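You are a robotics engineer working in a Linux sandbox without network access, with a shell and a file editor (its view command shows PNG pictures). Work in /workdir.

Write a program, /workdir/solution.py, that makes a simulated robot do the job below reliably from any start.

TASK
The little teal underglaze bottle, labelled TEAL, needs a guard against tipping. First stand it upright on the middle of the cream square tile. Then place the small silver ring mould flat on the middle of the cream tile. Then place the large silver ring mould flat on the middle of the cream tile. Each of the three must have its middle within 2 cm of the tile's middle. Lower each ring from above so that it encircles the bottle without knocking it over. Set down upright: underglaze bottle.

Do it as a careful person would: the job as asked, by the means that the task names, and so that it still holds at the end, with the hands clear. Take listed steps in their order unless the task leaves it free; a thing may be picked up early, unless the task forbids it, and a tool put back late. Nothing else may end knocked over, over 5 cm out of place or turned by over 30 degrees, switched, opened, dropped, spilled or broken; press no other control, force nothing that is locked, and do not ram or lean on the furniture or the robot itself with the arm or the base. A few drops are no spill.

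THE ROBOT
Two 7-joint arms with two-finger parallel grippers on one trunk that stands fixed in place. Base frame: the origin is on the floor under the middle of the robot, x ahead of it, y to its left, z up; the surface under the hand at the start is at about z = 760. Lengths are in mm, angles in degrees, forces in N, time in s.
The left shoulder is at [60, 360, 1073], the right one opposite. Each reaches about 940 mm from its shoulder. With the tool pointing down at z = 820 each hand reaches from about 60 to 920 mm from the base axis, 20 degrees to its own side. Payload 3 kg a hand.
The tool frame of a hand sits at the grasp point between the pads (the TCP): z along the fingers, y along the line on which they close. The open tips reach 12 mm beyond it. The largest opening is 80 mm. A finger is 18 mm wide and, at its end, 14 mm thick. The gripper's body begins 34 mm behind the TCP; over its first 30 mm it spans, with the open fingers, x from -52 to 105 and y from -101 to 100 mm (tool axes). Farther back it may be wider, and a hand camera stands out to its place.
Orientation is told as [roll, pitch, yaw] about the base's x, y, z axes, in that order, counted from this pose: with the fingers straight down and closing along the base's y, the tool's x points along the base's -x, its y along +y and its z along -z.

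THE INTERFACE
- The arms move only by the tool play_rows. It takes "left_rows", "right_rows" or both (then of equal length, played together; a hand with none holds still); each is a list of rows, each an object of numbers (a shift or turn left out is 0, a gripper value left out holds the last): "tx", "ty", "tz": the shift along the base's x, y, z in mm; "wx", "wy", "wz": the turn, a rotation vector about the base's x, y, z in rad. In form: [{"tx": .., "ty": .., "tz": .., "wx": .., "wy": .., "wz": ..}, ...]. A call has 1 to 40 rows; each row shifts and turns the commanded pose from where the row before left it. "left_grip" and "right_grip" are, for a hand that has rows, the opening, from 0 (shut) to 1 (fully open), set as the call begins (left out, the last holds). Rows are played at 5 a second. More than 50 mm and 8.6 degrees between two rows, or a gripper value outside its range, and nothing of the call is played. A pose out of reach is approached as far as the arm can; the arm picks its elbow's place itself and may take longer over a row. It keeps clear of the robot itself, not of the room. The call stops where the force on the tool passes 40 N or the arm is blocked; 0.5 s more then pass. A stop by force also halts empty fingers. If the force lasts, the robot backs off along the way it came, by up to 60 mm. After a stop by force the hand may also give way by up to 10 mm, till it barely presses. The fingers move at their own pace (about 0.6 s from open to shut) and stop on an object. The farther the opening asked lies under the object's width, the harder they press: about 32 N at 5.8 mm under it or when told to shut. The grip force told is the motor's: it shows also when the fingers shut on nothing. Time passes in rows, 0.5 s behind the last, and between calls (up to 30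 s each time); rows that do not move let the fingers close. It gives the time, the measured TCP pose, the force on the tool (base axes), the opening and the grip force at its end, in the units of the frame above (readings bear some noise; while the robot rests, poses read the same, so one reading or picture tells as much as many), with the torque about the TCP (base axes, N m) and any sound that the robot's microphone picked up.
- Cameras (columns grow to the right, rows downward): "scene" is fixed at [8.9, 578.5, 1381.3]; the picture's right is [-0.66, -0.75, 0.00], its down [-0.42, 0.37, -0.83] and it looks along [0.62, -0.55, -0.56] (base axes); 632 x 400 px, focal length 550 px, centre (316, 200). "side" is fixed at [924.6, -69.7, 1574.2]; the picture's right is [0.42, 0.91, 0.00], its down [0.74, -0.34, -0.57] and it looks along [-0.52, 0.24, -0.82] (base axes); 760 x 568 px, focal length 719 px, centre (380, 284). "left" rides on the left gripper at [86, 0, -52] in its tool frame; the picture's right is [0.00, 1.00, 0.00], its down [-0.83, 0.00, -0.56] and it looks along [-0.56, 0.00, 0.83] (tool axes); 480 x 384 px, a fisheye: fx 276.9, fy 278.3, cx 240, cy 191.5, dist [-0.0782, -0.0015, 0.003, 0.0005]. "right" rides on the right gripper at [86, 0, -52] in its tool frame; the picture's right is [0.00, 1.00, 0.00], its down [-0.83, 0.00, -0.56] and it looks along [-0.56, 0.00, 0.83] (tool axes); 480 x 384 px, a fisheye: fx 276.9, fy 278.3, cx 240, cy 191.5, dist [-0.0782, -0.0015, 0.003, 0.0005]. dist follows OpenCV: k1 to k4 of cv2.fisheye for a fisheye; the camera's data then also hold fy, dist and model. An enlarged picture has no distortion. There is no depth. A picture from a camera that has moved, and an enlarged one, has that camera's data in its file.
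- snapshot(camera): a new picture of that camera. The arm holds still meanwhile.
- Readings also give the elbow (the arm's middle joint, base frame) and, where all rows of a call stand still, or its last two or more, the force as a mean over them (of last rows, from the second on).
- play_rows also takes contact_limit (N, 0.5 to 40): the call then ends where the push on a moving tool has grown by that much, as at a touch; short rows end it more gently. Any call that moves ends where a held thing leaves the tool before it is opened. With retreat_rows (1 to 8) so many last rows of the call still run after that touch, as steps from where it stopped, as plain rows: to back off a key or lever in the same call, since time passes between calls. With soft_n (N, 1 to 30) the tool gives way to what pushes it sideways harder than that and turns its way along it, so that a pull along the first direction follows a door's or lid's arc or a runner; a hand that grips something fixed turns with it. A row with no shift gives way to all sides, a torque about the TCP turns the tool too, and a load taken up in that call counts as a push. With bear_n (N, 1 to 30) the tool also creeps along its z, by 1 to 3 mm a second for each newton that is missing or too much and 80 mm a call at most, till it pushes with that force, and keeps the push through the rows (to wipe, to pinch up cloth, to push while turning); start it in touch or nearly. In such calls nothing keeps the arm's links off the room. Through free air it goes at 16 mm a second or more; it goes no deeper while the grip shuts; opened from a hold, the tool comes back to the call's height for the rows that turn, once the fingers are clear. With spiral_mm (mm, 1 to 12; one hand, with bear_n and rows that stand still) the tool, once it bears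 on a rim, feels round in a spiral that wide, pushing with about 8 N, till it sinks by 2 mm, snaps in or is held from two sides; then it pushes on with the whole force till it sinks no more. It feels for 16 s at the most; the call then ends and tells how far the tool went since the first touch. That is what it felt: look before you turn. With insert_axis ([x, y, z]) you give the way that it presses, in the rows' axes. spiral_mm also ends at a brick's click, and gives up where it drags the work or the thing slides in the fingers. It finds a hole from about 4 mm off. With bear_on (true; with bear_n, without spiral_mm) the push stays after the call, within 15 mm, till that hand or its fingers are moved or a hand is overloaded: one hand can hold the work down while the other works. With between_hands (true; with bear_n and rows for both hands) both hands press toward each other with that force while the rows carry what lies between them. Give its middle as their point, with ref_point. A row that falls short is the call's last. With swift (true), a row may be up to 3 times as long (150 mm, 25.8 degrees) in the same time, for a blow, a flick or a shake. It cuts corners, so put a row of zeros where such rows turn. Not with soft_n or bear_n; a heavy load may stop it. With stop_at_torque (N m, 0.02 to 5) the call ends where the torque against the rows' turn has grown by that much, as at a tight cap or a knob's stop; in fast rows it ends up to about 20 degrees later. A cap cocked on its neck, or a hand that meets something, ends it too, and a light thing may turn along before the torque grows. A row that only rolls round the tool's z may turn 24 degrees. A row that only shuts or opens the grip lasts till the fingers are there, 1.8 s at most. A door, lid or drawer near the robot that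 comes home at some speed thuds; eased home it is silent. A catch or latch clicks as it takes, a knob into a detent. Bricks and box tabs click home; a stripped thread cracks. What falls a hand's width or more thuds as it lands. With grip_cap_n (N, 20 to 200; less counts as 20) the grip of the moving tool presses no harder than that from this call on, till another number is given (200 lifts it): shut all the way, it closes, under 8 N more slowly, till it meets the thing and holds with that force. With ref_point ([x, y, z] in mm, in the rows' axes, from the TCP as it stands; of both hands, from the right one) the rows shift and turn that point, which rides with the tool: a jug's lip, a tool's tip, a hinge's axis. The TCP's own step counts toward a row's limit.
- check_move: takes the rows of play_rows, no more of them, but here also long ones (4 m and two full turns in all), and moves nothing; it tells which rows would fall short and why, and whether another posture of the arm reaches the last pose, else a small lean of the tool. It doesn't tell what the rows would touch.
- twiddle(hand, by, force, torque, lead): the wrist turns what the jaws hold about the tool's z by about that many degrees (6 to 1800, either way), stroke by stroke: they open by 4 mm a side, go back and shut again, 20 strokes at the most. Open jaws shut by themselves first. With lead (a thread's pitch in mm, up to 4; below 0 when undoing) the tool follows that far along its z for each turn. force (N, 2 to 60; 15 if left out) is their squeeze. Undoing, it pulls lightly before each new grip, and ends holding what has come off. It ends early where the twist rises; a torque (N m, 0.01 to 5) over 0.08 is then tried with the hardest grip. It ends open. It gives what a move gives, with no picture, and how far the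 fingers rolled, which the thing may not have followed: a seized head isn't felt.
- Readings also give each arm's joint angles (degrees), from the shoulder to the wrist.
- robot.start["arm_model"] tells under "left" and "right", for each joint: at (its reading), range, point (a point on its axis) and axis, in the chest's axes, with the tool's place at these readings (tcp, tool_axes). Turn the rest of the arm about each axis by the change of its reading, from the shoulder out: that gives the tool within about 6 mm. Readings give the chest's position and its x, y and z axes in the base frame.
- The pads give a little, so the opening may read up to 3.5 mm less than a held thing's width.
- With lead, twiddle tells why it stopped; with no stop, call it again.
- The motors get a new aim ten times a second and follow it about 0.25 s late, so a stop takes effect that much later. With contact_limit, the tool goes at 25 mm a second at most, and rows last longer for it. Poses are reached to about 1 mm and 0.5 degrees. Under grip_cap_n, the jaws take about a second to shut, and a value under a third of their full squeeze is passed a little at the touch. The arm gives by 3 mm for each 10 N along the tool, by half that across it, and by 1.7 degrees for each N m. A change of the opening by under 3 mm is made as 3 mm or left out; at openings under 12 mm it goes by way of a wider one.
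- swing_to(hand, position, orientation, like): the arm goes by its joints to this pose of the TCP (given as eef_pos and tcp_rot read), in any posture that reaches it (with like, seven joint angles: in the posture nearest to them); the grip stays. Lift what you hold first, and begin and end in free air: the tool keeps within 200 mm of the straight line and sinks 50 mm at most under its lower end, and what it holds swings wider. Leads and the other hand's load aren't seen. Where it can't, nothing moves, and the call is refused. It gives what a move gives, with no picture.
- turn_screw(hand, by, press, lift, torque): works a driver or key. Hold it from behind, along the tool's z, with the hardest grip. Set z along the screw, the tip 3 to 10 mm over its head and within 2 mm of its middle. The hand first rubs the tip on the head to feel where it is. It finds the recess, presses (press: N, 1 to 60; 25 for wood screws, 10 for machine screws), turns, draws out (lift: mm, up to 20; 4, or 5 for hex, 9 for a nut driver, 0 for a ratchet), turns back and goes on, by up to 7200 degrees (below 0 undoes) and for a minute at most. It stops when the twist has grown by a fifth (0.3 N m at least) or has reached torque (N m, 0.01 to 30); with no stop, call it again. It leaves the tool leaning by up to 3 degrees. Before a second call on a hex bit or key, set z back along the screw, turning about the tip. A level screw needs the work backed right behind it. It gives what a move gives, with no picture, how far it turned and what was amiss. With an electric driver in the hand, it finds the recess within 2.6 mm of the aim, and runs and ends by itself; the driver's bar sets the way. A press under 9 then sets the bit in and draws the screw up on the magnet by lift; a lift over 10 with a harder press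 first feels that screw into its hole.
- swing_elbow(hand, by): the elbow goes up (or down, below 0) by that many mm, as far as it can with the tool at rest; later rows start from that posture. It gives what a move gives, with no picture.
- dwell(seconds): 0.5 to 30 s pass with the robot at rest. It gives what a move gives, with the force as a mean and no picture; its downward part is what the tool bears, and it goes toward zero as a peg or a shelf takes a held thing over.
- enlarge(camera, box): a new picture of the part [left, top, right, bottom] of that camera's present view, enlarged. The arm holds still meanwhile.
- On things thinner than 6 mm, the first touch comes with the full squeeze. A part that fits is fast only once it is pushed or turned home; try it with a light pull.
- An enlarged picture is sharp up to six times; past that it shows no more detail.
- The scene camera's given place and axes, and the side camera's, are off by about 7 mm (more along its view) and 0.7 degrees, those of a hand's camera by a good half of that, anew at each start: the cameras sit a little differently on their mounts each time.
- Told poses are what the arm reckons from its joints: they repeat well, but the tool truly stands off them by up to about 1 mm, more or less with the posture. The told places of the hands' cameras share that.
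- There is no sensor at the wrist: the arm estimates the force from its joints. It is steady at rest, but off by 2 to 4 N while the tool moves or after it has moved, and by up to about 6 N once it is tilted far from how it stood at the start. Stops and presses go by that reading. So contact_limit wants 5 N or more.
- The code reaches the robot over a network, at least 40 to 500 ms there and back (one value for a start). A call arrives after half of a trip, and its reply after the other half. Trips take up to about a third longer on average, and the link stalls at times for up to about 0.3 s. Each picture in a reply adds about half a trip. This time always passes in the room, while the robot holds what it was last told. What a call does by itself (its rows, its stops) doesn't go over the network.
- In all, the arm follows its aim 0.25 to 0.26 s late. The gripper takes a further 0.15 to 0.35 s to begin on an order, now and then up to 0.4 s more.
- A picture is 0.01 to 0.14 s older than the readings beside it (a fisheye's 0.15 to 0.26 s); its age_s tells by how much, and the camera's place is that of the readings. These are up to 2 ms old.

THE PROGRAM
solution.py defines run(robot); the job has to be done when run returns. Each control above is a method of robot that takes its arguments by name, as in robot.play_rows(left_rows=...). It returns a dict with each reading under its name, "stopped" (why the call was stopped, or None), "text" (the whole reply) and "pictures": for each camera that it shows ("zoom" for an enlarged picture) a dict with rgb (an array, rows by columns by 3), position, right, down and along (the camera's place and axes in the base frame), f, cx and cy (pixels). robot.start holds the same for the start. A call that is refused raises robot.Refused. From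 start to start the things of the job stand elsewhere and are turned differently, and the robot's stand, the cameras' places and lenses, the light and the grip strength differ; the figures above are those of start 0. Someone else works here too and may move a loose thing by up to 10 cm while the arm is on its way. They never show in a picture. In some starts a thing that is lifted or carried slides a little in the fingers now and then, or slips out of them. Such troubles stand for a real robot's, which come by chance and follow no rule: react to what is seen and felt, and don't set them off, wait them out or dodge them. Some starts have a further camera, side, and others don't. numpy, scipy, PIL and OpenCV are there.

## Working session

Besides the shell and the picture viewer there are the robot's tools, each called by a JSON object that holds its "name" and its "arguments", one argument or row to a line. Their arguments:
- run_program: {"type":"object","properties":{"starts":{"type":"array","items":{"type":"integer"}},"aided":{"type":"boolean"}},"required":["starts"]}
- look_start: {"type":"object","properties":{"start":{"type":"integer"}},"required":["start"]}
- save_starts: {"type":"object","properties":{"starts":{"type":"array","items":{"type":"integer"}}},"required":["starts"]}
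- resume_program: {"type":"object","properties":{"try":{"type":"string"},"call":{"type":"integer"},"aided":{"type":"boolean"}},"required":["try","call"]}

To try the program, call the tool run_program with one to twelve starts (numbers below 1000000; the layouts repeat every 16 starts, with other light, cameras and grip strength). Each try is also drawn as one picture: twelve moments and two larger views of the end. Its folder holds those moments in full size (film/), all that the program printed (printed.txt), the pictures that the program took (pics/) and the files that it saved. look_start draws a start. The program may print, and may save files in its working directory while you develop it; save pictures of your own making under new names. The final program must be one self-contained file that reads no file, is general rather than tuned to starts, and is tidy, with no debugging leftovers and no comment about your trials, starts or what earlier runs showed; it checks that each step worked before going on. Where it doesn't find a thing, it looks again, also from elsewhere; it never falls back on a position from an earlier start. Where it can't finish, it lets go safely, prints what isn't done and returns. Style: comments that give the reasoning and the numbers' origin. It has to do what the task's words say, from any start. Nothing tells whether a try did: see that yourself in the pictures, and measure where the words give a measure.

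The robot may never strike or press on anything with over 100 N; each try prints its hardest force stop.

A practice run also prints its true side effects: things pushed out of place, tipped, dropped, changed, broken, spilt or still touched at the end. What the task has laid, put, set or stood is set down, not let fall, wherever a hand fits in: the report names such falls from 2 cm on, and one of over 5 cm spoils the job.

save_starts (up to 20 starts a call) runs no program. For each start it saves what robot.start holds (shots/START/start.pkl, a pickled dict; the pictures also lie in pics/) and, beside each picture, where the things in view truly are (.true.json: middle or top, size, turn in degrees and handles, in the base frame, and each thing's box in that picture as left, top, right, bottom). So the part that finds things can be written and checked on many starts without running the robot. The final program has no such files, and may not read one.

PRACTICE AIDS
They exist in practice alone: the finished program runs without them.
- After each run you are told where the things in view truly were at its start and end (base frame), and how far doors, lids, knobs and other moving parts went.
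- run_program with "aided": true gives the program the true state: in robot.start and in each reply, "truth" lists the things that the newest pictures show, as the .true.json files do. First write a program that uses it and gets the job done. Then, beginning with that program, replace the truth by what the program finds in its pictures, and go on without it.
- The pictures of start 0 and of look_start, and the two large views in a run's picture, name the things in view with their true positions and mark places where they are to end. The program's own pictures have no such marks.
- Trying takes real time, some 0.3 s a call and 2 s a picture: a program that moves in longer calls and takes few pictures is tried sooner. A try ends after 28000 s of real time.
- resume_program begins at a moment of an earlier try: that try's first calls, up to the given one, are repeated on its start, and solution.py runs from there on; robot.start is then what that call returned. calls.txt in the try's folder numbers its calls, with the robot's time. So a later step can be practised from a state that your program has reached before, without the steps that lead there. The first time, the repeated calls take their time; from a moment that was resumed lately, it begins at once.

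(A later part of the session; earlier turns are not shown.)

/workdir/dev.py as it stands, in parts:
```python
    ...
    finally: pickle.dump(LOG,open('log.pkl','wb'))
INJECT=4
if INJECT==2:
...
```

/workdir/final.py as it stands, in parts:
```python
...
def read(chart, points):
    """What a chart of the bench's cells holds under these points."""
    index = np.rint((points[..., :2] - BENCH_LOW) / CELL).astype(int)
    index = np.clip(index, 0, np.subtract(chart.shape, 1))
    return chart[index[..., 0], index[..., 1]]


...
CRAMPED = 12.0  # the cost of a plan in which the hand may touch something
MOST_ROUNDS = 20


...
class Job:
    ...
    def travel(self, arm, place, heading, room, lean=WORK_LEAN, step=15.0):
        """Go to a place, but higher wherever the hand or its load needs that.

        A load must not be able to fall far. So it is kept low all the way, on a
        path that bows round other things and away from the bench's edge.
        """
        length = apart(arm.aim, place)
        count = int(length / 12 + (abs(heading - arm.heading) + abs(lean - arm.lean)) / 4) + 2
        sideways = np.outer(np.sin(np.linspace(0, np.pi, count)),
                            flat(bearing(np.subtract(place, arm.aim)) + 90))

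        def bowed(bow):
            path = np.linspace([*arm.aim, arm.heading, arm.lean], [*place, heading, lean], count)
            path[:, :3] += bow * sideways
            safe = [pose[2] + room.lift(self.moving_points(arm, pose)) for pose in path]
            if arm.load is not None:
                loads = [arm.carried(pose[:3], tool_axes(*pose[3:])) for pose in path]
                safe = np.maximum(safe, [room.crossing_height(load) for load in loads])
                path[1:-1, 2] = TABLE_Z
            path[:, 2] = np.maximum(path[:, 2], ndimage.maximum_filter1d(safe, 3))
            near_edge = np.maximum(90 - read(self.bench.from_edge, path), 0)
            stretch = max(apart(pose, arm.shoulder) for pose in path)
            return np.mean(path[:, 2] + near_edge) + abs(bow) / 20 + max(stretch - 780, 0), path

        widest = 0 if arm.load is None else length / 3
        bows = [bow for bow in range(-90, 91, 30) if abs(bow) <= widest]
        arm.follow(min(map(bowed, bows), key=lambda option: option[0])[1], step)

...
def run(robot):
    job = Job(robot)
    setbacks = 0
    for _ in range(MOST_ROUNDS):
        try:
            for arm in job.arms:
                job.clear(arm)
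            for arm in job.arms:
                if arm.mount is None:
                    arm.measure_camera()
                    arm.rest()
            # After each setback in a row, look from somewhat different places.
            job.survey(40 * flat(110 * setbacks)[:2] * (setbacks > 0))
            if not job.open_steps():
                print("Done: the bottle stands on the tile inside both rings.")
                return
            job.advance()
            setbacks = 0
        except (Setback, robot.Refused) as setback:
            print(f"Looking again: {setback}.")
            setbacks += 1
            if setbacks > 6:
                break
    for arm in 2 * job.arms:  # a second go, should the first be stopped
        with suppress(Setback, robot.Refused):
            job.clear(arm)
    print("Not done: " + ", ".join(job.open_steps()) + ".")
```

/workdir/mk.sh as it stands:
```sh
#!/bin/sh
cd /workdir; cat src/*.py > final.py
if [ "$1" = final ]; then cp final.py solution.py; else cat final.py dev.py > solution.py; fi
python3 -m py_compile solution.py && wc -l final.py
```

```bash
cd /workdir && for s in 92 89 84; do echo == $s; grep -E "RESULT|Error" runs/027_start$s/full.txt | cut -c8-110; done
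```

```text
== 92
large ring 200 157 69.0 44.2 slid 0
small ring 200 194 49.0 43.6 slid 1
large ring 20 161 69.2 17.1 slid 8
large ring 200 161 68.6 44.4 slid 0
small ring 200 161 47.7 43.7 slid 0
large ring 20 181 68.1 16.6 slid 0
large ring 200 182 67.1 43.8 slid 0
small ring 200 159 47.7 43.7 slid 4
large ring 20 179 67.3 17.5 slid 18
large ring 200 180 0 0 the large ring slid too far in the fingers
small ring 200 161 47.7 43.9 slid 4
large ring 20 179 67.3 18.3 slid 1
large ring 200 179 0 0 the left arm stopped: stopped in row 19 (left hand): the held thing le
small ring 200 159 47.7 43.6 slid 0
large ring 20 162 67.3 17.7 slid 1
large ring 200 180 67.0 44.2 slid 0
small ring 200 160 47.6 43.7 slid 0
large ring 20 181 0 0 the large ring slid too far in the fingers
== 89
large ring 200 131 69.1 35.3 slid 0
small ring 200 154 49.0 34.6 slid 0
large ring 20 80 69.4 20.3 slid 0
large ring 200 1 69.1 34.1 slid 1
small ring 200 2 49.0 34.6 slid 0
large ring 20 1 69.4 20.1 slid 0
large ring 200 1 69.1 35.2 slid 1
small ring 200 1 49.0 34.8 slid 0
large ring 20 2 69.4 20.9 slid 6
large ring 200 0 69.1 35.0 slid 0
small ring 200 3 49.0 34.6 slid 1
large ring 20 0 69.4 20.7 slid 0
large ring 200 1 69.1 34.4 slid 0
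small ring 200 2 49.0 34.9 slid 0
large ring 20 0 69.4 17.8 slid 0
large ring 200 1 69.1 34.9 slid 0
small ring 200 2 49.0 35.0 slid 0
large ring 20 1 70.1 0.3 slid 12
== 84
large ring 200 155 67.5 34.2 slid 0
small ring 200 67 49.0 34.4 slid 1
large ring 20 81 67.5 19.1 slid 0
large ring 200 2 67.4 34.5 slid 0
small ring 200 0 48.8 34.1 slid 1
large ring 20 2 67.4 17.8 slid 0
large ring 200 2 67.2 34.2 slid 0
small ring 200 1 48.8 33.7 slid 0
large ring 20 1 67.5 17.8 slid 0
large ring 200 2 67.2 33.9 slid 1
small ring 200 1 49.0 33.9 slid 0
large ring 20 1 67.4 18.0 slid 0
large ring 200 1 67.2 34.0 slid 1
small ring 200 0 48.8 33.6 slid 0
large ring 20 2 67.4 18.3 slid 0
large ring 200 1 67.2 33.8 slid 0
small ring 200 1 48.8 33.8 slid 0
large ring 20 1 67.4 18.3 slid 0
```

```bash
cd /workdir && sed -i 's/^INJECT=4/INJECT=0/' dev.py && python3 - <<'E'
p='src/40_job.py'; s=open(p).read()
s=s.replace("MOST_ROUNDS = 20\n","MOST_ROUNDS, MOST_SETBACKS = 30, 10  # with no setback, the job takes 4 or 5 rounds\n")
s=s.replace("            if setbacks > 6:\n","            if setbacks == MOST_SETBACKS:\n")
s=s.replace('''        A load must not be able to fall far. So it is kept low all the way, on a
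        path that bows round other things and away from the bench's edge.
''','''        A load should not be able to fall far. So it is kept low over the bare bench,
        on a path that bows round other things and away from the bench's edge.
''')
open(p,'w').write(s)
E
./mk.sh final && cp final.py final_v5.py && md5sum solution.py && awk 'length>100' solution.py; sed -n '/def travel/,/def look_closely/p' solution.py
```

```text
1450 final.py
9b72357d9130a9d5919bfff46cba3d6c  solution.py
    def travel(self, arm, place, heading, room, lean=WORK_LEAN, step=15.0):
        """Go to a place, but higher wherever the hand or its load needs that.

        A load should not be able to fall far. So it is kept low over the bare bench,
        on a path that bows round other things and away from the bench's edge.
        """
        length = apart(arm.aim, place)
        count = int(length / 12 + (abs(heading - arm.heading) + abs(lean - arm.lean)) / 4) + 2
        sideways = np.outer(np.sin(np.linspace(0, np.pi, count)),
                            flat(bearing(np.subtract(place, arm.aim)) + 90))

        def bowed(bow):
            path = np.linspace([*arm.aim, arm.heading, arm.lean], [*place, heading, lean], count)
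            path[:, :3] += bow * sideways
            safe = [pose[2] + room.lift(self.moving_points(arm, pose)) for pose in path]
            if arm.load is not None:
                loads = [arm.carried(pose[:3], tool_axes(*pose[3:])) for pose in path]
                safe = np.maximum(safe, [room.crossing_height(load) for load in loads])
                path[1:-1, 2] = TABLE_Z
            path[:, 2] = np.maximum(path[:, 2], ndimage.maximum_filter1d(safe, 3))
            near_edge = np.maximum(90 - read(self.bench.from_edge, path), 0)
            stretch = max(apart(pose, arm.shoulder) for pose in path)
            return np.mean(path[:, 2] + near_edge) + abs(bow) / 20 + max(stretch - 780, 0), path

        widest = 0 if arm.load is None else length / 3
        bows = [bow for bow in range(-90, 91, 30) if abs(bow) <= widest]
        arm.follow(min(map(bowed, bows), key=lambda option: option[0])[1], step)

    @staticmethod
    def moving_points(arm, pose):
        points = arm.body(pose[:3], *pose[3:], arm.posture)
        if arm.load is None:
            return points
        load = arm.carried(pose[:3], tool_axes(*pose[3:]))
        return np.vstack([points, load.foot, load.rims])

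    def look_closely(self, arm, kinds, heading):
```

{"name": "run_program", "arguments": {
  "starts": [128,129,130,131,132,133,134,135,136,137,138,139]
}}

```text
start 128: the program ran to its end; ended at 382 s after 173 calls; force stops 0; side effects: none; picture: runs/028_start128/film.png
truly, at the start (base frame, mm): underglaze bottle middle [600.0, 120.0, 798.0], turned 180.0 degrees; bisque tile face top [613.0, -81.0, 769.0], turned -72.0 degrees; small ring mould middle [539.0, 39.0, 776.0], turned -45.0 degrees; bisque tile middle [613.0, -81.0, 764.0], turned -68.0 degrees; large ring mould middle [586.0, 363.0, 776.0], turned -53.0 degrees; bottle cap middle [600.0, 120.0, 829.0], turned 180.0 degrees; calliper leg middle [579.0, -347.0, 766.0], turned to 0.0 degrees (shut 0.0, open 60.0); calliper wing nut middle [505.0, -370.0, 774.0], turned to 0.0 degrees (shut 0.0, open 180.0); glaze jar lid middle [830.0, 420.0, 844.0], turned -90.0 degrees; wooden callipers middle [593.0, -388.0, 769.0], turned 180.0 degrees; stirring stick middle [829.0, 270.0, 853.0], turned -177.0 degrees; glaze brush middle [821.0, 280.0, 854.0], turned -174.0 degrees; lid middle [900.0, -360.0, 1047.0], turned -100.0 degrees; glaze jar middle [830.0, 420.0, 804.0], turned -90.0 degrees; unfired clay bowl middle [870.0, -150.0, 787.0], turned 180.0 degrees; wine glass middle [770.0, -460.0, 857.0], turned 180.0 degrees
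truly, at the end (base frame, mm): underglaze bottle middle [611.0, -81.0, 807.0], turned 165.0 degrees; bisque tile face top [613.0, -81.0, 769.0], turned -72.0 degrees; small ring mould middle [611.0, -80.0, 785.0], turned -50.0 degrees; bisque tile middle [613.0, -81.0, 764.0], turned -68.0 degrees; large ring mould middle [611.0, -81.0, 785.0], turned -92.0 degrees; calliper wing nut middle [505.0, -370.0, 774.0], turned to 0.0 degrees (shut 0.0, open 180.0); rubber stamp middle [560.0, -550.0, 795.0], turned -90.0 degrees; wooden callipers middle [593.0, -388.0, 769.0], turned 180.0 degrees; wine glass middle [770.0, -460.0, 857.0], turned 180.0 degrees; calliper leg middle [579.0, -347.0, 766.0], turned to 0.0 degrees (shut 0.0, open 60.0); lid middle [900.0, -360.0, 1047.0], turned -100.0 degrees; glaze jar lid middle [830.0, 420.0, 844.0], turned -90.0 degrees; ink pad lid middle [545.0, -680.0, 777.0], turned to -0.0 degrees (shut 0.0, open 150.0); ink pad middle [550.0, -680.0, 767.0], turned 180.0 degrees; stirring stick middle [829.0, 270.0, 853.0], turned -177.0 degrees; glaze brush middle [821.0, 280.0, 854.0], turned -174.0 degrees
truly, parts that move: calliper leg turns from 0 (shut) to 60 (open) degrees: 0 at the start, 0 to 0 on the way, 0 at the end; calliper wing nut turns from 0 (shut) to 180 (open) degrees: 0 at the start, 0 to 0 on the way, 0 at the end; ink pad lid turns from 0 (shut) to 150 (open) degrees: -0 at the start, -0 to -0 on the way, -0 at the end; banding wheel top turns from 0 (shut) to 360 (open) degrees: 0 at the start, 0 to 0 on the way, 0 at the end
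Done: the bottle stands on the tile inside both rings.

start 129: the program ran to its end; ended at 293 s after 153 calls; force stops 0; side effects: none; picture: runs/028_start129/film.png
truly, at the start (base frame, mm): underglaze bottle middle [650.0, 70.0, 798.0], turned 180.0 degrees; bisque tile face top [555.0, 107.0, 769.0], turned -88.0 degrees; small ring mould middle [632.0, -188.0, 776.0], turned -87.0 degrees; bisque tile middle [555.0, 107.0, 764.0], turned -84.0 degrees; large ring mould middle [720.0, 231.0, 776.0], turned 154.0 degrees; bottle cap middle [650.0, 70.0, 829.0], turned 180.0 degrees; glaze jar lid middle [880.0, 370.0, 844.0], turned -90.0 degrees; stirring stick middle [879.0, 220.0, 853.0], turned -177.0 degrees; glaze brush middle [871.0, 230.0, 854.0], turned -174.0 degrees; calliper wing nut middle [555.0, -420.0, 774.0], turned to 0.0 degrees (shut 0.0, open 180.0); calliper leg middle [629.0, -397.0, 766.0], turned to 0.0 degrees (shut 0.0, open 60.0); glaze jar middle [880.0, 370.0, 804.0], turned -90.0 degrees; brush beaker middle [900.0, 230.0, 808.0], turned -180.0 degrees; wooden callipers middle [643.0, -438.0, 769.0], turned -180.0 degrees
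truly, at the end (base frame, mm): underglaze bottle middle [555.0, 108.0, 807.0], turned 178.0 degrees; bisque tile face top [555.0, 107.0, 769.0], turned -88.0 degrees; small ring mould middle [555.0, 108.0, 785.0], turned -61.0 degrees; bisque tile middle [555.0, 107.0, 764.0], turned -84.0 degrees; large ring mould middle [555.0, 108.0, 785.0], turned 148.0 degrees; calliper wing nut middle [555.0, -420.0, 774.0], turned to 0.0 degrees (shut 0.0, open 180.0); calliper leg middle [629.0, -397.0, 766.0], turned to 0.0 degrees (shut 0.0, open 60.0); wooden callipers middle [643.0, -438.0, 769.0], turned -180.0 degrees; rubber stamp middle [610.0, -600.0, 795.0], turned -90.0 degrees; wine glass middle [820.0, -510.0, 857.0], turned -180.0 degrees; bottle cap middle [555.0, 108.0, 838.0], turned 178.0 degrees; lid middle [950.0, -410.0, 1047.0], turned -100.0 degrees; ink pad lid middle [595.0, -730.0, 777.0], turned to -0.0 degrees (shut 0.0, open 150.0); glaze jar lid middle [880.0, 370.0, 844.0], turned -90.0 degrees; ink pad middle [600.0, -730.0, 767.0], turned -180.0 degrees
truly, parts that move: calliper wing nut turns from 0 (shut) to 180 (open) degrees: 0 at the start, 0 to 0 on the way, 0 at the end; calliper leg turns from 0 (shut) to 60 (open) degrees: 0 at the start, 0 to 0 on the way, 0 at the end; ink pad lid turns from 0 (shut) to 150 (open) degrees: -0 at the start, -0 to -0 on the way, -0 at the end; banding wheel top turns from 0 (shut) to 360 (open) degrees: 0 at the start, 0 to 0 on the way, 0 at the end
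Done: the bottle stands on the tile inside both rings.

start 130: the program ran to its end; ended at 302 s after 153 calls; force stops 0; side effects: none; picture: runs/028_start130/film.png
truly, at the start (base frame, mm): underglaze bottle middle [650.0, 170.0, 798.0], turned 180.0 degrees; bisque tile face top [602.0, 34.0, 769.0], turned -38.0 degrees; small ring mould middle [669.0, -238.0, 776.0], turned 169.0 degrees; bisque tile middle [602.0, 34.0, 764.0], turned -34.0 degrees; large ring mould middle [676.0, 281.0, 776.0], turned -9.0 degrees; calliper wing nut middle [555.0, -320.0, 774.0], turned to 0.0 degrees (shut 0.0, open 180.0); calliper leg middle [629.0, -297.0, 766.0], turned to 0.0 degrees (shut 0.0, open 60.0); bottle cap middle [650.0, 170.0, 829.0], turned 180.0 degrees; wooden callipers middle [643.0, -338.0, 769.0], turned -180.0 degrees; wine glass middle [820.0, -410.0, 857.0], turned -180.0 degrees; rubber stamp middle [610.0, -500.0, 795.0], turned -90.0 degrees; lid middle [950.0, -310.0, 1047.0], turned -100.0 degrees
truly, at the end (base frame, mm): underglaze bottle middle [607.0, 32.0, 807.0], turned 167.0 degrees; bisque tile face top [602.0, 34.0, 769.0], turned -38.0 degrees; small ring mould middle [606.0, 32.0, 785.0], turned -117.0 degrees; bisque tile middle [602.0, 34.0, 764.0], turned -34.0 degrees; large ring mould middle [606.0, 33.0, 785.0], turned -33.0 degrees; rubber stamp middle [610.0, -500.0, 795.0], turned -90.0 degrees; calliper wing nut middle [555.0, -320.0, 774.0], turned to 0.0 degrees (shut 0.0, open 180.0); wooden callipers middle [643.0, -338.0, 769.0], turned -180.0 degrees; calliper leg middle [629.0, -297.0, 766.0], turned to 0.0 degrees (shut 0.0, open 60.0); wine glass middle [820.0, -410.0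, 857.0], turned -180.0 degrees; ink pad lid middle [595.0, -630.0, 777.0], turned to -0.0 degrees (shut 0.0, open 150.0); ink pad middle [600.0, -630.0, 767.0], turned -180.0 degrees; glaze jar lid middle [880.0, 470.0, 844.0], turned -90.0 degrees; stirring stick middle [879.0, 320.0, 853.0], turned -177.0 degrees; glaze brush middle [871.0, 330.0, 854.0], turned -174.0 degrees; lid middle [950.0, -310.0, 1047.0], turned -100.0 degrees
truly, parts that move: calliper wing nut turns from 0 (shut) to 180 (open) degrees: 0 at the start, 0 to 0 on the way, 0 at the end; calliper leg turns from 0 (shut) to 60 (open) degrees: 0 at the start, 0 to 0 on the way, 0 at the end; ink pad lid turns from 0 (shut) to 150 (open) degrees: -0 at the start, -0 to -0 on the way, -0 at the end; banding wheel top turns from 0 (shut) to 360 (open) degrees: 0 at the start, 0 to 0 on the way, 0 at the end
Done: the bottle stands on the tile inside both rings.

start 131: the program ran to its end; ended at 318 s after 153 calls; force stops 0; side effects: none; picture: runs/028_start131/film.png
truly, at the start (base frame, mm): underglaze bottle middle [600.0, 70.0, 798.0], turned 180.0 degrees; bisque tile face top [596.0, -62.0, 769.0], turned 133.0 degrees; small ring mould middle [622.0, -303.0, 776.0], turned -73.0 degrees; bisque tile middle [596.0, -62.0, 764.0], turned 137.0 degrees; large ring mould middle [626.0, 287.0, 776.0], turned -101.0 degrees; bottle cap middle [600.0, 70.0, 829.0], turned 180.0 degrees; calliper wing nut middle [505.0, -420.0, 774.0], turned to 0.0 degrees (shut 0.0, open 180.0); calliper leg middle [579.0, -397.0, 766.0], turned to 0.0 degrees (shut 0.0, open 60.0); stirring stick middle [829.0, 220.0, 853.0], turned -177.0 degrees; glaze brush middle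 [821.0, 230.0, 854.0], turned -174.0 degrees; wooden callipers middle [593.0, -438.0, 769.0], turned 180.0 degrees; glaze jar lid middle [830.0, 370.0, 844.0], turned -90.0 degrees; brush beaker middle [850.0, 230.0, 808.0], turned 180.0 degrees; glaze jar middle [830.0, 370.0, 804.0], turned -90.0 degrees; banding wheel top middle [860.0, 10.0, 817.0], turned to 0.0 degrees (shut 0.0, open 360.0); wine glass middle [770.0, -510.0, 857.0], turned 180.0 degrees
truly, at the end (base frame, mm): underglaze bottle middle [596.0, -61.0, 807.0], turned 170.0 degrees; bisque tile face top [596.0, -62.0, 769.0], turned 133.0 degrees; small ring mould middle [596.0, -61.0, 785.0], turned -40.0 degrees; bisque tile middle [596.0, -62.0, 764.0], turned 137.0 degrees; large ring mould middle [596.0, -61.0, 785.0], turned -132.0 degrees; calliper wing nut middle [505.0, -420.0, 774.0], turned to 0.0 degrees (shut 0.0, open 180.0); calliper leg middle [579.0, -397.0, 766.0], turned to 0.0 degrees (shut 0.0, open 60.0); wooden callipers middle [593.0, -438.0, 769.0], turned 180.0 degrees; wine glass middle [770.0, -510.0, 857.0], turned 180.0 degrees; rubber stamp middle [560.0, -600.0, 795.0], turned -90.0 degrees; lid middle [900.0, -410.0, 1047.0], turned -100.0 degrees; glaze jar lid middle [830.0, 370.0, 844.0], turned -90.0 degrees; glaze jar middle [830.0, 370.0, 804.0], turned -90.0 degrees; ink pad lid middle [545.0, -730.0, 777.0], turned to -0.0 degrees (shut 0.0, open 150.0); white wine bottle middle [900.0, -410.0, 908.0], turned -100.0 degrees; ink pad middle [550.0, -730.0, 767.0], turned 180.0 degrees
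truly, parts that move: calliper wing nut turns from 0 (shut) to 180 (open) degrees: 0 at the start, 0 to 0 on the way, 0 at the end; calliper leg turns from 0 (shut) to 60 (open) degrees: 0 at the start, 0 to 0 on the way, 0 at the end; banding wheel top turns from 0 (shut) to 360 (open) degrees: 0 at the start, 0 to 0 on the way, 0 at the end; ink pad lid turns from 0 (shut) to 150 (open) degrees: -0 at the start, -0 to -0 on the way, -0 at the end
Done: the bottle stands on the tile inside both rings.

start 132: the program ran to its end; ended at 311 s after 155 calls; force stops 0; side effects: none; picture: runs/028_start132/film.png
truly, at the start (base frame, mm): underglaze bottle middle [650.0, 120.0, 798.0], turned 180.0 degrees; bisque tile face top [656.0, 2.0, 769.0], turned -135.0 degrees; small ring mould middle [569.0, -238.0, 776.0], turned -110.0 degrees; bisque tile middle [656.0, 2.0, 764.0], turned -131.0 degrees; large ring mould middle [558.0, 200.0, 776.0], turned 70.0 degrees; bottle cap middle [650.0, 120.0, 829.0], turned 180.0 degrees; calliper wing nut middle [555.0, -370.0, 774.0], turned to 0.0 degrees (shut 0.0, open 180.0); stirring stick middle [879.0, 270.0, 853.0], turned -177.0 degrees; glaze brush middle [871.0, 280.0, 854.0], turned -174.0 degrees; calliper leg middle [629.0, -347.0, 766.0], turned to 0.0 degrees (shut 0.0, open 60.0); wooden callipers middle [643.0, -388.0, 769.0], turned 180.0 degrees; glaze jar lid middle [880.0, 420.0, 844.0], turned -90.0 degrees; brush beaker middle [900.0, 280.0, 808.0], turned 180.0 degrees; glaze jar middle [880.0, 420.0, 804.0], turned -90.0 degrees; banding wheel top middle [910.0, 60.0, 817.0], turned to 0.0 degrees (shut 0.0, open 360.0); banding wheel middle [910.0, 60.0, 781.0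], turned 180.0 degrees
truly, at the end (base frame, mm): underglaze bottle middle [657.0, 3.0, 807.0], turned 171.0 degrees; bisque tile face top [656.0, 2.0, 769.0], turned -135.0 degrees; small ring mould middle [657.0, 2.0, 785.0], turned -92.0 degrees; bisque tile middle [656.0, 2.0, 764.0], turned -131.0 degrees; large ring mould middle [658.0, 3.0, 785.0], turned 53.0 degrees; calliper wing nut middle [555.0, -370.0, 774.0], turned to 0.0 degrees (shut 0.0, open 180.0); rubber stamp middle [610.0, -550.0, 795.0], turned -90.0 degrees; wooden callipers middle [643.0, -388.0, 769.0], turned 180.0 degrees; calliper leg middle [629.0, -347.0, 766.0], turned to 0.0 degrees (shut 0.0, open 60.0); wine glass middle [820.0, -460.0, 857.0], turned 180.0 degrees; ink pad lid middle [595.0, -680.0, 777.0], turned to -0.0 degrees (shut 0.0, open 150.0); ink pad middle [600.0, -680.0, 767.0], turned 180.0 degrees; glaze jar lid middle [880.0, 420.0, 844.0], turned -90.0 degrees; lid middle [950.0, -360.0, 1047.0], turned -100.0 degrees
truly, parts that move: calliper wing nut turns from 0 (shut) to 180 (open) degrees: 0 at the start, 0 to 0 on the way, 0 at the end; calliper leg turns from 0 (shut) to 60 (open) degrees: 0 at the start, 0 to 0 on the way, 0 at the end; banding wheel top turns from 0 (shut) to 360 (open) degrees: 0 at the start, 0 to 0 on the way, 0 at the end; ink pad lid turns from 0 (shut) to 150 (open) degrees: -0 at the start, -0 to -0 on the way, -0 at the end
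Done: the bottle stands on the tile inside both rings.

start 133: the program ran to its end; ended at 328 s after 156 calls; force stops 0; side effects: none; picture: runs/028_start133/film.png
truly, at the start (base frame, mm): underglaze bottle middle [650.0, 120.0, 798.0], turned 180.0 degrees; bisque tile face top [611.0, -146.0, 769.0], turned 54.0 degrees; small ring mould middle [776.0, -129.0, 776.0], turned 22.0 degrees; bisque tile middle [611.0, -146.0, 764.0], turned 58.0 degrees; large ring mould middle [765.0, 102.0, 776.0], turned -103.0 degrees; calliper leg middle [629.0, -347.0, 766.0], turned to 0.0 degrees (shut 0.0, open 60.0); calliper wing nut middle [555.0, -370.0, 774.0], turned to 0.0 degrees (shut 0.0, open 180.0); wooden callipers middle [643.0, -388.0, 769.0], turned 180.0 degrees; wine glass middle [820.0, -460.0, 857.0], turned 180.0 degrees; bottle cap middle [650.0, 120.0, 829.0], turned 180.0 degrees; lid middle [950.0, -360.0, 1047.0], turned -100.0 degrees; rubber stamp middle [610.0, -550.0, 795.0], turned -90.0 degrees; white wine bottle middle [950.0, -360.0, 908.0], turned -100.0 degrees; unfired clay bowl middle [920.0, -150.0, 787.0], turned 180.0 degrees; wine glass middle [940.0, -540.0, 857.0], turned 180.0 degrees
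truly, at the end (base frame, mm): underglaze bottle middle [615.0, -148.0, 807.0], turned 163.0 degrees; bisque tile face top [611.0, -146.0, 769.0], turned 54.0 degrees; small ring mould middle [615.0, -148.0, 785.0], turned 56.0 degrees; bisque tile middle [611.0, -146.0, 764.0], turned 58.0 degrees; large ring mould middle [615.0, -147.0, 785.0], turned -129.0 degrees; calliper wing nut middle [555.0, -370.0, 774.0], turned to 0.0 degrees (shut 0.0, open 180.0); rubber stamp middle [610.0, -550.0, 795.0], turned -90.0 degrees; wooden callipers middle [643.0, -388.0, 769.0], turned 180.0 degrees; calliper leg middle [629.0, -347.0, 766.0], turned to 0.0 degrees (shut 0.0, open 60.0); wine glass middle [820.0, -460.0, 857.0], turned 180.0 degrees; bottle cap middle [615.0, -148.0, 838.0], turned 163.0 degrees; ink pad lid middle [595.0, -680.0, 777.0], turned to -0.0 degrees (shut 0.0, open 150.0); ink pad middle [600.0, -680.0, 767.0], turned 180.0 degrees; glaze jar lid middle [880.0, 420.0, 844.0], turned -90.0 degrees; lid middle [950.0, -360.0, 1047.0], turned -100.0 degrees
truly, parts that move: calliper leg turns from 0 (shut) to 60 (open) degrees: 0 at the start, 0 to 0 on the way, 0 at the end; calliper wing nut turns from 0 (shut) to 180 (open) degrees: 0 at the start, 0 to 0 on the way, 0 at the end; ink pad lid turns from 0 (shut) to 150 (open) degrees: -0 at the start, -0 to -0 on the way, -0 at the end; banding wheel top turns from 0 (shut) to 360 (open) degrees: 0 at the start, 0 to 0 on the way, 0 at the end
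Done: the bottle stands on the tile inside both rings.

start 134: the program ran to its end; ended at 286 s after 153 calls; force stops 0; side effects: none; picture: runs/028_start134/film.png
truly, at the start (base frame, mm): underglaze bottle middle [650.0, 20.0, 798.0], turned 180.0 degrees; bisque tile face top [646.0, -116.0, 769.0], turned -51.0 degrees; small ring mould middle [556.0, -389.0, 776.0], turned 57.0 degrees; bisque tile middle [646.0, -116.0, 764.0], turned -47.0 degrees; large ring mould middle [564.0, 108.0, 776.0], turned -27.0 degrees; bottle cap middle [650.0, 20.0, 829.0], turned 180.0 degrees; calliper wing nut middle [555.0, -470.0, 774.0], turned to 0.0 degrees (shut 0.0, open 180.0); calliper leg middle [629.0, -447.0, 766.0], turned to 0.0 degrees (shut 0.0, open 60.0); wooden callipers middle [643.0, -488.0, 769.0], turned -180.0 degrees; stirring stick middle [879.0, 170.0, 853.0], turned -177.0 degrees; glaze brush middle [871.0, 180.0, 854.0], turned -174.0 degrees; glaze jar lid middle [880.0, 320.0, 844.0], turned -90.0 degrees; rubber stamp middle [610.0, -650.0, 795.0], turned -90.0 degrees; brush beaker middle [900.0, 180.0, 808.0], turned -180.0 degrees; glaze jar middle [880.0, 320.0, 804.0], turned -90.0 degrees; wine glass middle [820.0, -560.0, 857.0], turned -180.0 degrees
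truly, at the end (base frame, mm): underglaze bottle middle [644.0, -116.0, 807.0], turned 171.0 degrees; bisque tile face top [646.0, -116.0, 769.0], turned -52.0 degrees; small ring mould middle [644.0, -116.0, 785.0], turned 84.0 degrees; bisque tile middle [646.0, -116.0, 764.0], turned -48.0 degrees; large ring mould middle [644.0, -116.0, 785.0], turned -48.0 degrees; calliper wing nut middle [555.0, -470.0, 774.0], turned to 0.0 degrees (shut 0.0, open 180.0); calliper leg middle [629.0, -447.0, 766.0], turned to 0.0 degrees (shut 0.0, open 60.0); wooden callipers middle [643.0, -488.0, 769.0], turned -180.0 degrees; rubber stamp middle [610.0, -650.0, 795.0], turned -90.0 degrees; wine glass middle [820.0, -560.0, 857.0], turned -180.0 degrees; bottle cap middle [644.0, -116.0, 838.0], turned 171.0 degrees; lid middle [950.0, -460.0, 1047.0], turned -100.0 degrees; glaze jar lid middle [880.0, 320.0, 844.0], turned -90.0 degrees
truly, parts that move: calliper wing nut turns from 0 (shut) to 180 (open) degrees: 0 at the start, 0 to 0 on the way, 0 at the end; calliper leg turns from 0 (shut) to 60 (open) degrees: 0 at the start, 0 to 0 on the way, 0 at the end; banding wheel top turns from 0 (shut) to 360 (open) degrees: 0 at the start, 0 to 0 on the way, 0 at the end; ink pad lid turns from 0 (shut) to 150 (open) degrees: -0 at the start, -0 to -0 on the way, -0 at the end
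Done: the bottle stands on the tile inside both rings.

start 135: the program ran to its end; ended at 303 s after 154 calls; force stops 0; side effects: none; picture: runs/028_start135/film.png
truly, at the start (base frame, mm): underglaze bottle middle [650.0, 20.0, 798.0], turned 180.0 degrees; bisque tile face top [579.0, -256.0, 769.0], turned -13.0 degrees; small ring mould middle [795.0, -178.0, 776.0], turned -130.0 degrees; bisque tile middle [579.0, -256.0, 764.0], turned -9.0 degrees; large ring mould middle [747.0, 104.0, 776.0], turned -91.0 degrees; bottle cap middle [650.0, 20.0, 829.0], turned 180.0 degrees; calliper leg middle [629.0, -447.0, 766.0], turned to 0.0 degrees (shut 0.0, open 60.0); calliper wing nut middle [555.0, -470.0, 774.0], turned to 0.0 degrees (shut 0.0, open 180.0); wooden callipers middle [643.0, -488.0, 769.0], turned 180.0 degrees; wine glass middle [820.0, -560.0, 857.0], turned 180.0 degrees; rubber stamp middle [610.0, -650.0, 795.0], turned -90.0 degrees; white wine bottle middle [950.0, -460.0, 908.0], turned -100.0 degrees; unfired clay bowl middle [920.0, -250.0, 787.0], turned 180.0 degrees; stirring stick middle [879.0, 170.0, 853.0], turned -177.0 degrees; glaze brush middle [871.0, 180.0, 854.0], turned -174.0 degrees
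truly, at the end (base frame, mm): underglaze bottle middle [578.0, -255.0, 807.0], turned 159.0 degrees; bisque tile face top [579.0, -256.0, 769.0], turned -13.0 degrees; small ring mould middle [577.0, -255.0, 785.0], turned -122.0 degrees; bisque tile middle [579.0, -256.0, 764.0], turned -9.0 degrees; large ring mould middle [575.0, -255.0, 785.0], turned -121.0 degrees; bottle cap middle [578.0, -255.0, 838.0], turned 159.0 degrees; calliper wing nut middle [555.0, -470.0, 774.0], turned to 0.0 degrees (shut 0.0, open 180.0); calliper leg middle [629.0, -447.0, 766.0], turned to 0.0 degrees (shut 0.0, open 60.0); wooden callipers middle [643.0, -488.0, 769.0], turned 180.0 degrees; rubber stamp middle [610.0, -650.0, 795.0], turned -90.0 degrees; wine glass middle [820.0, -560.0, 857.0], turned 180.0 degrees; lid middle [950.0, -460.0, 1047.0], turned -100.0 degrees; glaze jar lid middle [880.0, 320.0, 844.0], turned -90.0 degrees
truly, parts that move: calliper leg turns from 0 (shut) to 60 (open) degrees: 0 at the start, 0 to 0 on the way, 0 at the end; calliper wing nut turns from 0 (shut) to 180 (open) degrees: 0 at the start, 0 to 0 on the way, 0 at the end; banding wheel top turns from 0 (shut) to 360 (open) degrees: 0 at the start, 0 to 0 on the way, 0 at the end
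Done: the bottle stands on the tile inside both rings.

start 136: the program ran to its end; ended at 284 s after 154 calls; force stops 0; side effects: none; picture: runs/028_start136/film.png
truly, at the start (base frame, mm): underglaze bottle middle [650.0, 70.0, 798.0], turned 180.0 degrees; bisque tile face top [572.0, -257.0, 769.0], turned -71.0 degrees; small ring mould middle [555.0, -103.0, 776.0], turned -101.0 degrees; bisque tile middle [572.0, -257.0, 764.0], turned -67.0 degrees; large ring mould middle [553.0, 129.0, 776.0], turned 155.0 degrees; calliper wing nut middle [555.0, -420.0, 774.0], turned to 0.0 degrees (shut 0.0, open 180.0); bottle cap middle [650.0, 70.0, 829.0], turned 180.0 degrees; calliper leg middle [629.0, -397.0, 766.0], turned to 0.0 degrees (shut 0.0, open 60.0); wooden callipers middle [643.0, -438.0, 769.0], turned 180.0 degrees; wine glass middle [820.0, -510.0, 857.0], turned 180.0 degrees; rubber stamp middle [610.0, -600.0, 795.0], turned -90.0 degrees; stirring stick middle [879.0, 220.0, 853.0], turned -177.0 degrees; glaze brush middle [871.0, 230.0, 854.0], turned -174.0 degrees; white wine bottle middle [950.0, -410.0, 908.0], turned -100.0 degrees; brush beaker middle [900.0, 230.0, 808.0], turned 180.0 degrees; unfired clay bowl middle [920.0, -200.0, 787.0], turned 180.0 degrees
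truly, at the end (base frame, mm): underglaze bottle middle [571.0, -257.0, 807.0], turned 139.0 degrees; bisque tile face top [572.0, -257.0, 769.0], turned -71.0 degrees; small ring mould middle [571.0, -257.0, 785.0], turned -108.0 degrees; bisque tile middle [572.0, -257.0, 764.0], turned -67.0 degrees; large ring mould middle [571.0, -257.0, 785.0], turned 127.0 degrees; bottle cap middle [571.0, -257.0, 838.0], turned 139.0 degrees; calliper wing nut middle [555.0, -420.0, 774.0], turned to 0.0 degrees (shut 0.0, open 180.0); calliper leg middle [629.0, -397.0, 766.0], turned to 0.0 degrees (shut 0.0, open 60.0); wooden callipers middle [643.0, -438.0, 769.0], turned 180.0 degrees; rubber stamp middle [610.0, -600.0, 795.0], turned -90.0 degrees; wine glass middle [820.0, -510.0, 857.0], turned 180.0 degrees; lid middle [950.0, -410.0, 1047.0], turned -100.0 degrees; glaze jar lid middle [880.0, 370.0, 844.0], turned -90.0 degrees; ink pad lid middle [595.0, -730.0, 777.0], turned to -0.0 degrees (shut 0.0, open 150.0); ink pad middle [600.0, -730.0, 767.0], turned 180.0 degrees
truly, parts that move: calliper wing nut turns from 0 (shut) to 180 (open) degrees: 0 at the start, 0 to 0 on the way, 0 at the end; calliper leg turns from 0 (shut) to 60 (open) degrees: 0 at the start, 0 to 0 on the way, 0 at the end; ink pad lid turns from 0 (shut) to 150 (open) degrees: -0 at the start, -0 to -0 on the way, -0 at the end; banding wheel top turns from 0 (shut) to 360 (open) degrees: 0 at the start, 0 to 0 on the way, 0 at the end
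Done: the bottle stands on the tile inside both rings.

start 137: the program ran to its end; ended at 295 s after 157 calls; force stops 0; side effects: none; picture: runs/028_start137/film.png
truly, at the start (base frame, mm): underglaze bottle middle [700.0, 120.0, 798.0], turned 180.0 degrees; bisque tile face top [687.0, -72.0, 769.0], turned 178.0 degrees; small ring mould middle [809.0, -171.0, 776.0], turned -178.0 degrees; bisque tile middle [687.0, -72.0, 764.0], turned -178.0 degrees; large ring mould middle [666.0, 202.0, 776.0], turned 131.0 degrees; bottle cap middle [700.0, 120.0, 829.0], turned 180.0 degrees; calliper wing nut middle [605.0, -370.0, 774.0], turned to 0.0 degrees (shut 0.0, open 180.0); calliper leg middle [679.0, -347.0, 766.0], turned to 0.0 degrees (shut 0.0, open 60.0); wooden callipers middle [693.0, -388.0, 769.0], turned 180.0 degrees; stirring stick middle [929.0, 270.0, 853.0], turned -177.0 degrees; glaze brush middle [921.0, 280.0, 854.0], turned -174.0 degrees; glaze jar lid middle [930.0, 420.0, 844.0], turned -90.0 degrees
truly, at the end (base frame, mm): underglaze bottle middle [686.0, -71.0, 807.0], turned 121.0 degrees; bisque tile face top [687.0, -72.0, 769.0], turned 178.0 degrees; small ring mould middle [685.0, -71.0, 785.0], turned -172.0 degrees; bisque tile middle [687.0, -72.0, 764.0], turned -178.0 degrees; large ring mould middle [686.0, -71.0, 785.0], turned 111.0 degrees; calliper wing nut middle [605.0, -370.0, 774.0], turned to 0.0 degrees (shut 0.0, open 180.0); rubber stamp middle [660.0, -550.0, 795.0], turned -90.0 degrees; wooden callipers middle [693.0, -388.0, 769.0], turned 180.0 degrees; calliper leg middle [679.0, -347.0, 766.0], turned to 0.0 degrees (shut 0.0, open 60.0); wine glass middle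 [870.0, -460.0, 857.0], turned 180.0 degrees; ink pad lid middle [645.0, -680.0, 777.0], turned to -0.0 degrees (shut 0.0, open 150.0); ink pad middle [650.0, -680.0, 767.0], turned 180.0 degrees
truly, parts that move: calliper wing nut turns from 0 (shut) to 180 (open) degrees: 0 at the start, 0 to 0 on the way, 0 at the end; calliper leg turns from 0 (shut) to 60 (open) degrees: 0 at the start, 0 to 0 on the way, 0 at the end; ink pad lid turns from 0 (shut) to 150 (open) degrees: -0 at the start, -0 to -0 on the way, -0 at the end; banding wheel top turns from 0 (shut) to 360 (open) degrees: 0 at the start, 0 to 0 on the way, 0 at the end
Done: the bottle stands on the tile inside both rings.

start 138: the program ran to its end; ended at 376 s after 188 calls; force stops 0; side effects: none; picture: runs/028_start138/film.png
truly, at the start (base frame, mm): underglaze bottle middle [700.0, 70.0, 798.0], turned 180.0 degrees; bisque tile face top [712.0, -93.0, 769.0], turned -112.0 degrees; small ring mould middle [699.0, -337.0, 776.0], turned -128.0 degrees; bisque tile middle [712.0, -93.0, 764.0], turned -108.0 degrees; large ring mould middle [625.0, 377.0, 776.0], turned -38.0 degrees; bottle cap middle [700.0, 70.0, 829.0], turned 180.0 degrees; calliper leg middle [679.0, -397.0, 766.0], turned to 0.0 degrees (shut 0.0, open 60.0); calliper wing nut middle [605.0, -420.0, 774.0], turned to 0.0 degrees (shut 0.0, open 180.0); stirring stick middle [929.0, 220.0, 853.0], turned -177.0 degrees; glaze brush middle [921.0, 230.0, 854.0], turned -174.0 degrees; wooden callipers middle [693.0, -438.0, 769.0], turned 180.0 degrees; glaze jar lid middle [930.0, 370.0, 844.0], turned -90.0 degrees; glaze jar middle [930.0, 370.0, 804.0], turned -90.0 degrees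; brush beaker middle [950.0, 230.0, 808.0], turned 180.0 degrees; wine glass middle [870.0, -510.0, 857.0], turned 180.0 degrees; lid middle [1000.0, -410.0, 1047.0], turned -100.0 degrees
truly, at the end (base frame, mm): underglaze bottle middle [712.0, -92.0, 807.0], turned 169.0 degrees; bisque tile face top [712.0, -93.0, 769.0], turned -112.0 degrees; small ring mould middle [712.0, -92.0, 785.0], turned -61.0 degrees; bisque tile middle [712.0, -93.0, 764.0], turned -108.0 degrees; large ring mould middle [710.0, -90.0, 785.0], turned -68.0 degrees; calliper wing nut middle [605.0, -420.0, 774.0], turned to 0.0 degrees (shut 0.0, open 180.0); calliper leg middle [679.0, -397.0, 766.0], turned to 0.0 degrees (shut 0.0, open 60.0); wooden callipers middle [693.0, -438.0, 769.0], turned 180.0 degrees; rubber stamp middle [660.0, -600.0, 795.0], turned -90.0 degrees; wine glass middle [870.0, -510.0, 857.0], turned 180.0 degrees; ink pad lid middle [645.0, -730.0, 777.0], turned to -0.0 degrees (shut 0.0, open 150.0)
truly, parts that move: calliper leg turns from 0 (shut) to 60 (open) degrees: 0 at the start, 0 to 0 on the way, 0 at the end; calliper wing nut turns from 0 (shut) to 180 (open) degrees: 0 at the start, 0 to 0 on the way, 0 at the end; ink pad lid turns from 0 (shut) to 150 (open) degrees: -0 at the start, -0 to -0 on the way, -0 at the end; banding wheel top turns from 0 (shut) to 360 (open) degrees: 0 at the start, 0 to 0 on the way, 0 at the end
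Looking again: the right arm stopped: stopped in row 7 (right hand): the held thing left the tool; the commanded pose is now the measured one.
Done: the bottle stands on the tile inside both rings.

start 139: the program ran to its end; ended at 325 s after 153 calls; force stops 0; side effects: none; picture: runs/028_start139/film.png
truly, at the start (base frame, mm): underglaze bottle middle [600.0, 70.0, 798.0], turned 180.0 degrees; bisque tile face top [506.0, -151.0, 769.0], turned -7.0 degrees; small ring mould middle [706.0, -185.0, 776.0], turned -163.0 degrees; bisque tile middle [506.0, -151.0, 764.0], turned -3.0 degrees; large ring mould middle [715.0, 41.0, 776.0], turned -129.0 degrees; bottle cap middle [600.0, 70.0, 829.0], turned 180.0 degrees; calliper wing nut middle [505.0, -420.0, 774.0], turned to 0.0 degrees (shut 0.0, open 180.0); calliper leg middle [579.0, -397.0, 766.0], turned to 0.0 degrees (shut 0.0, open 60.0); wooden callipers middle [593.0, -438.0, 769.0], turned -180.0 degrees; stirring stick middle [829.0, 220.0, 853.0], turned -177.0 degrees; glaze brush middle [821.0, 230.0, 854.0], turned -174.0 degrees; wine glass middle [770.0, -510.0, 857.0], turned -180.0 degrees; rubber stamp middle [560.0, -600.0, 795.0], turned -90.0 degrees; banding wheel top middle [860.0, 10.0, 817.0], turned to 0.0 degrees (shut 0.0, open 360.0); brush beaker middle [850.0, 230.0, 808.0], turned -180.0 degrees; lid middle [900.0, -410.0, 1047.0], turned -100.0 degrees
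truly, at the end (base frame, mm): underglaze bottle middle [506.0, -150.0, 807.0], turned 158.0 degrees; bisque tile face top [506.0, -151.0, 769.0], turned -7.0 degrees; small ring mould middle [506.0, -150.0, 785.0], turned -148.0 degrees; bisque tile middle [506.0, -151.0, 764.0], turned -3.0 degrees; large ring mould middle [507.0, -150.0, 785.0], turned -152.0 degrees; calliper wing nut middle [505.0, -420.0, 774.0], turned to 0.0 degrees (shut 0.0, open 180.0); calliper leg middle [579.0, -397.0, 766.0], turned to 0.0 degrees (shut 0.0, open 60.0); wooden callipers middle [593.0, -438.0, 769.0], turned -180.0 degrees; wine glass middle [770.0, -510.0, 857.0], turned -180.0 degrees; rubber stamp middle [560.0, -600.0, 795.0], turned -90.0 degrees; bottle cap middle [506.0, -150.0, 838.0], turned 158.0 degrees; lid middle [900.0, -410.0, 1047.0], turned -100.0 degrees; glaze jar lid middle [830.0, 370.0, 844.0], turned -90.0 degrees; glaze jar middle [830.0, 370.0, 804.0], turned -90.0 degrees; ink pad lid middle [545.0, -730.0, 777.0], turned to -0.0 degrees (shut 0.0, open 150.0); ink pad middle [550.0, -730.0, 767.0], turned -180.0 degrees
truly, parts that move: calliper wing nut turns from 0 (shut) to 180 (open) degrees: 0 at the start, 0 to 0 on the way, 0 at the end; calliper leg turns from 0 (shut) to 60 (open) degrees: 0 at the start, 0 to 0 on the way, 0 at the end; banding wheel top turns from 0 (shut) to 360 (open) degrees: 0 at the start, 0 to 0 on the way, 0 at the end; ink pad lid turns from 0 (shut) to 150 (open) degrees: -0 at the start, -0 to -0 on the way, -0 at the end
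Done: the bottle stands on the tile inside both rings.
```

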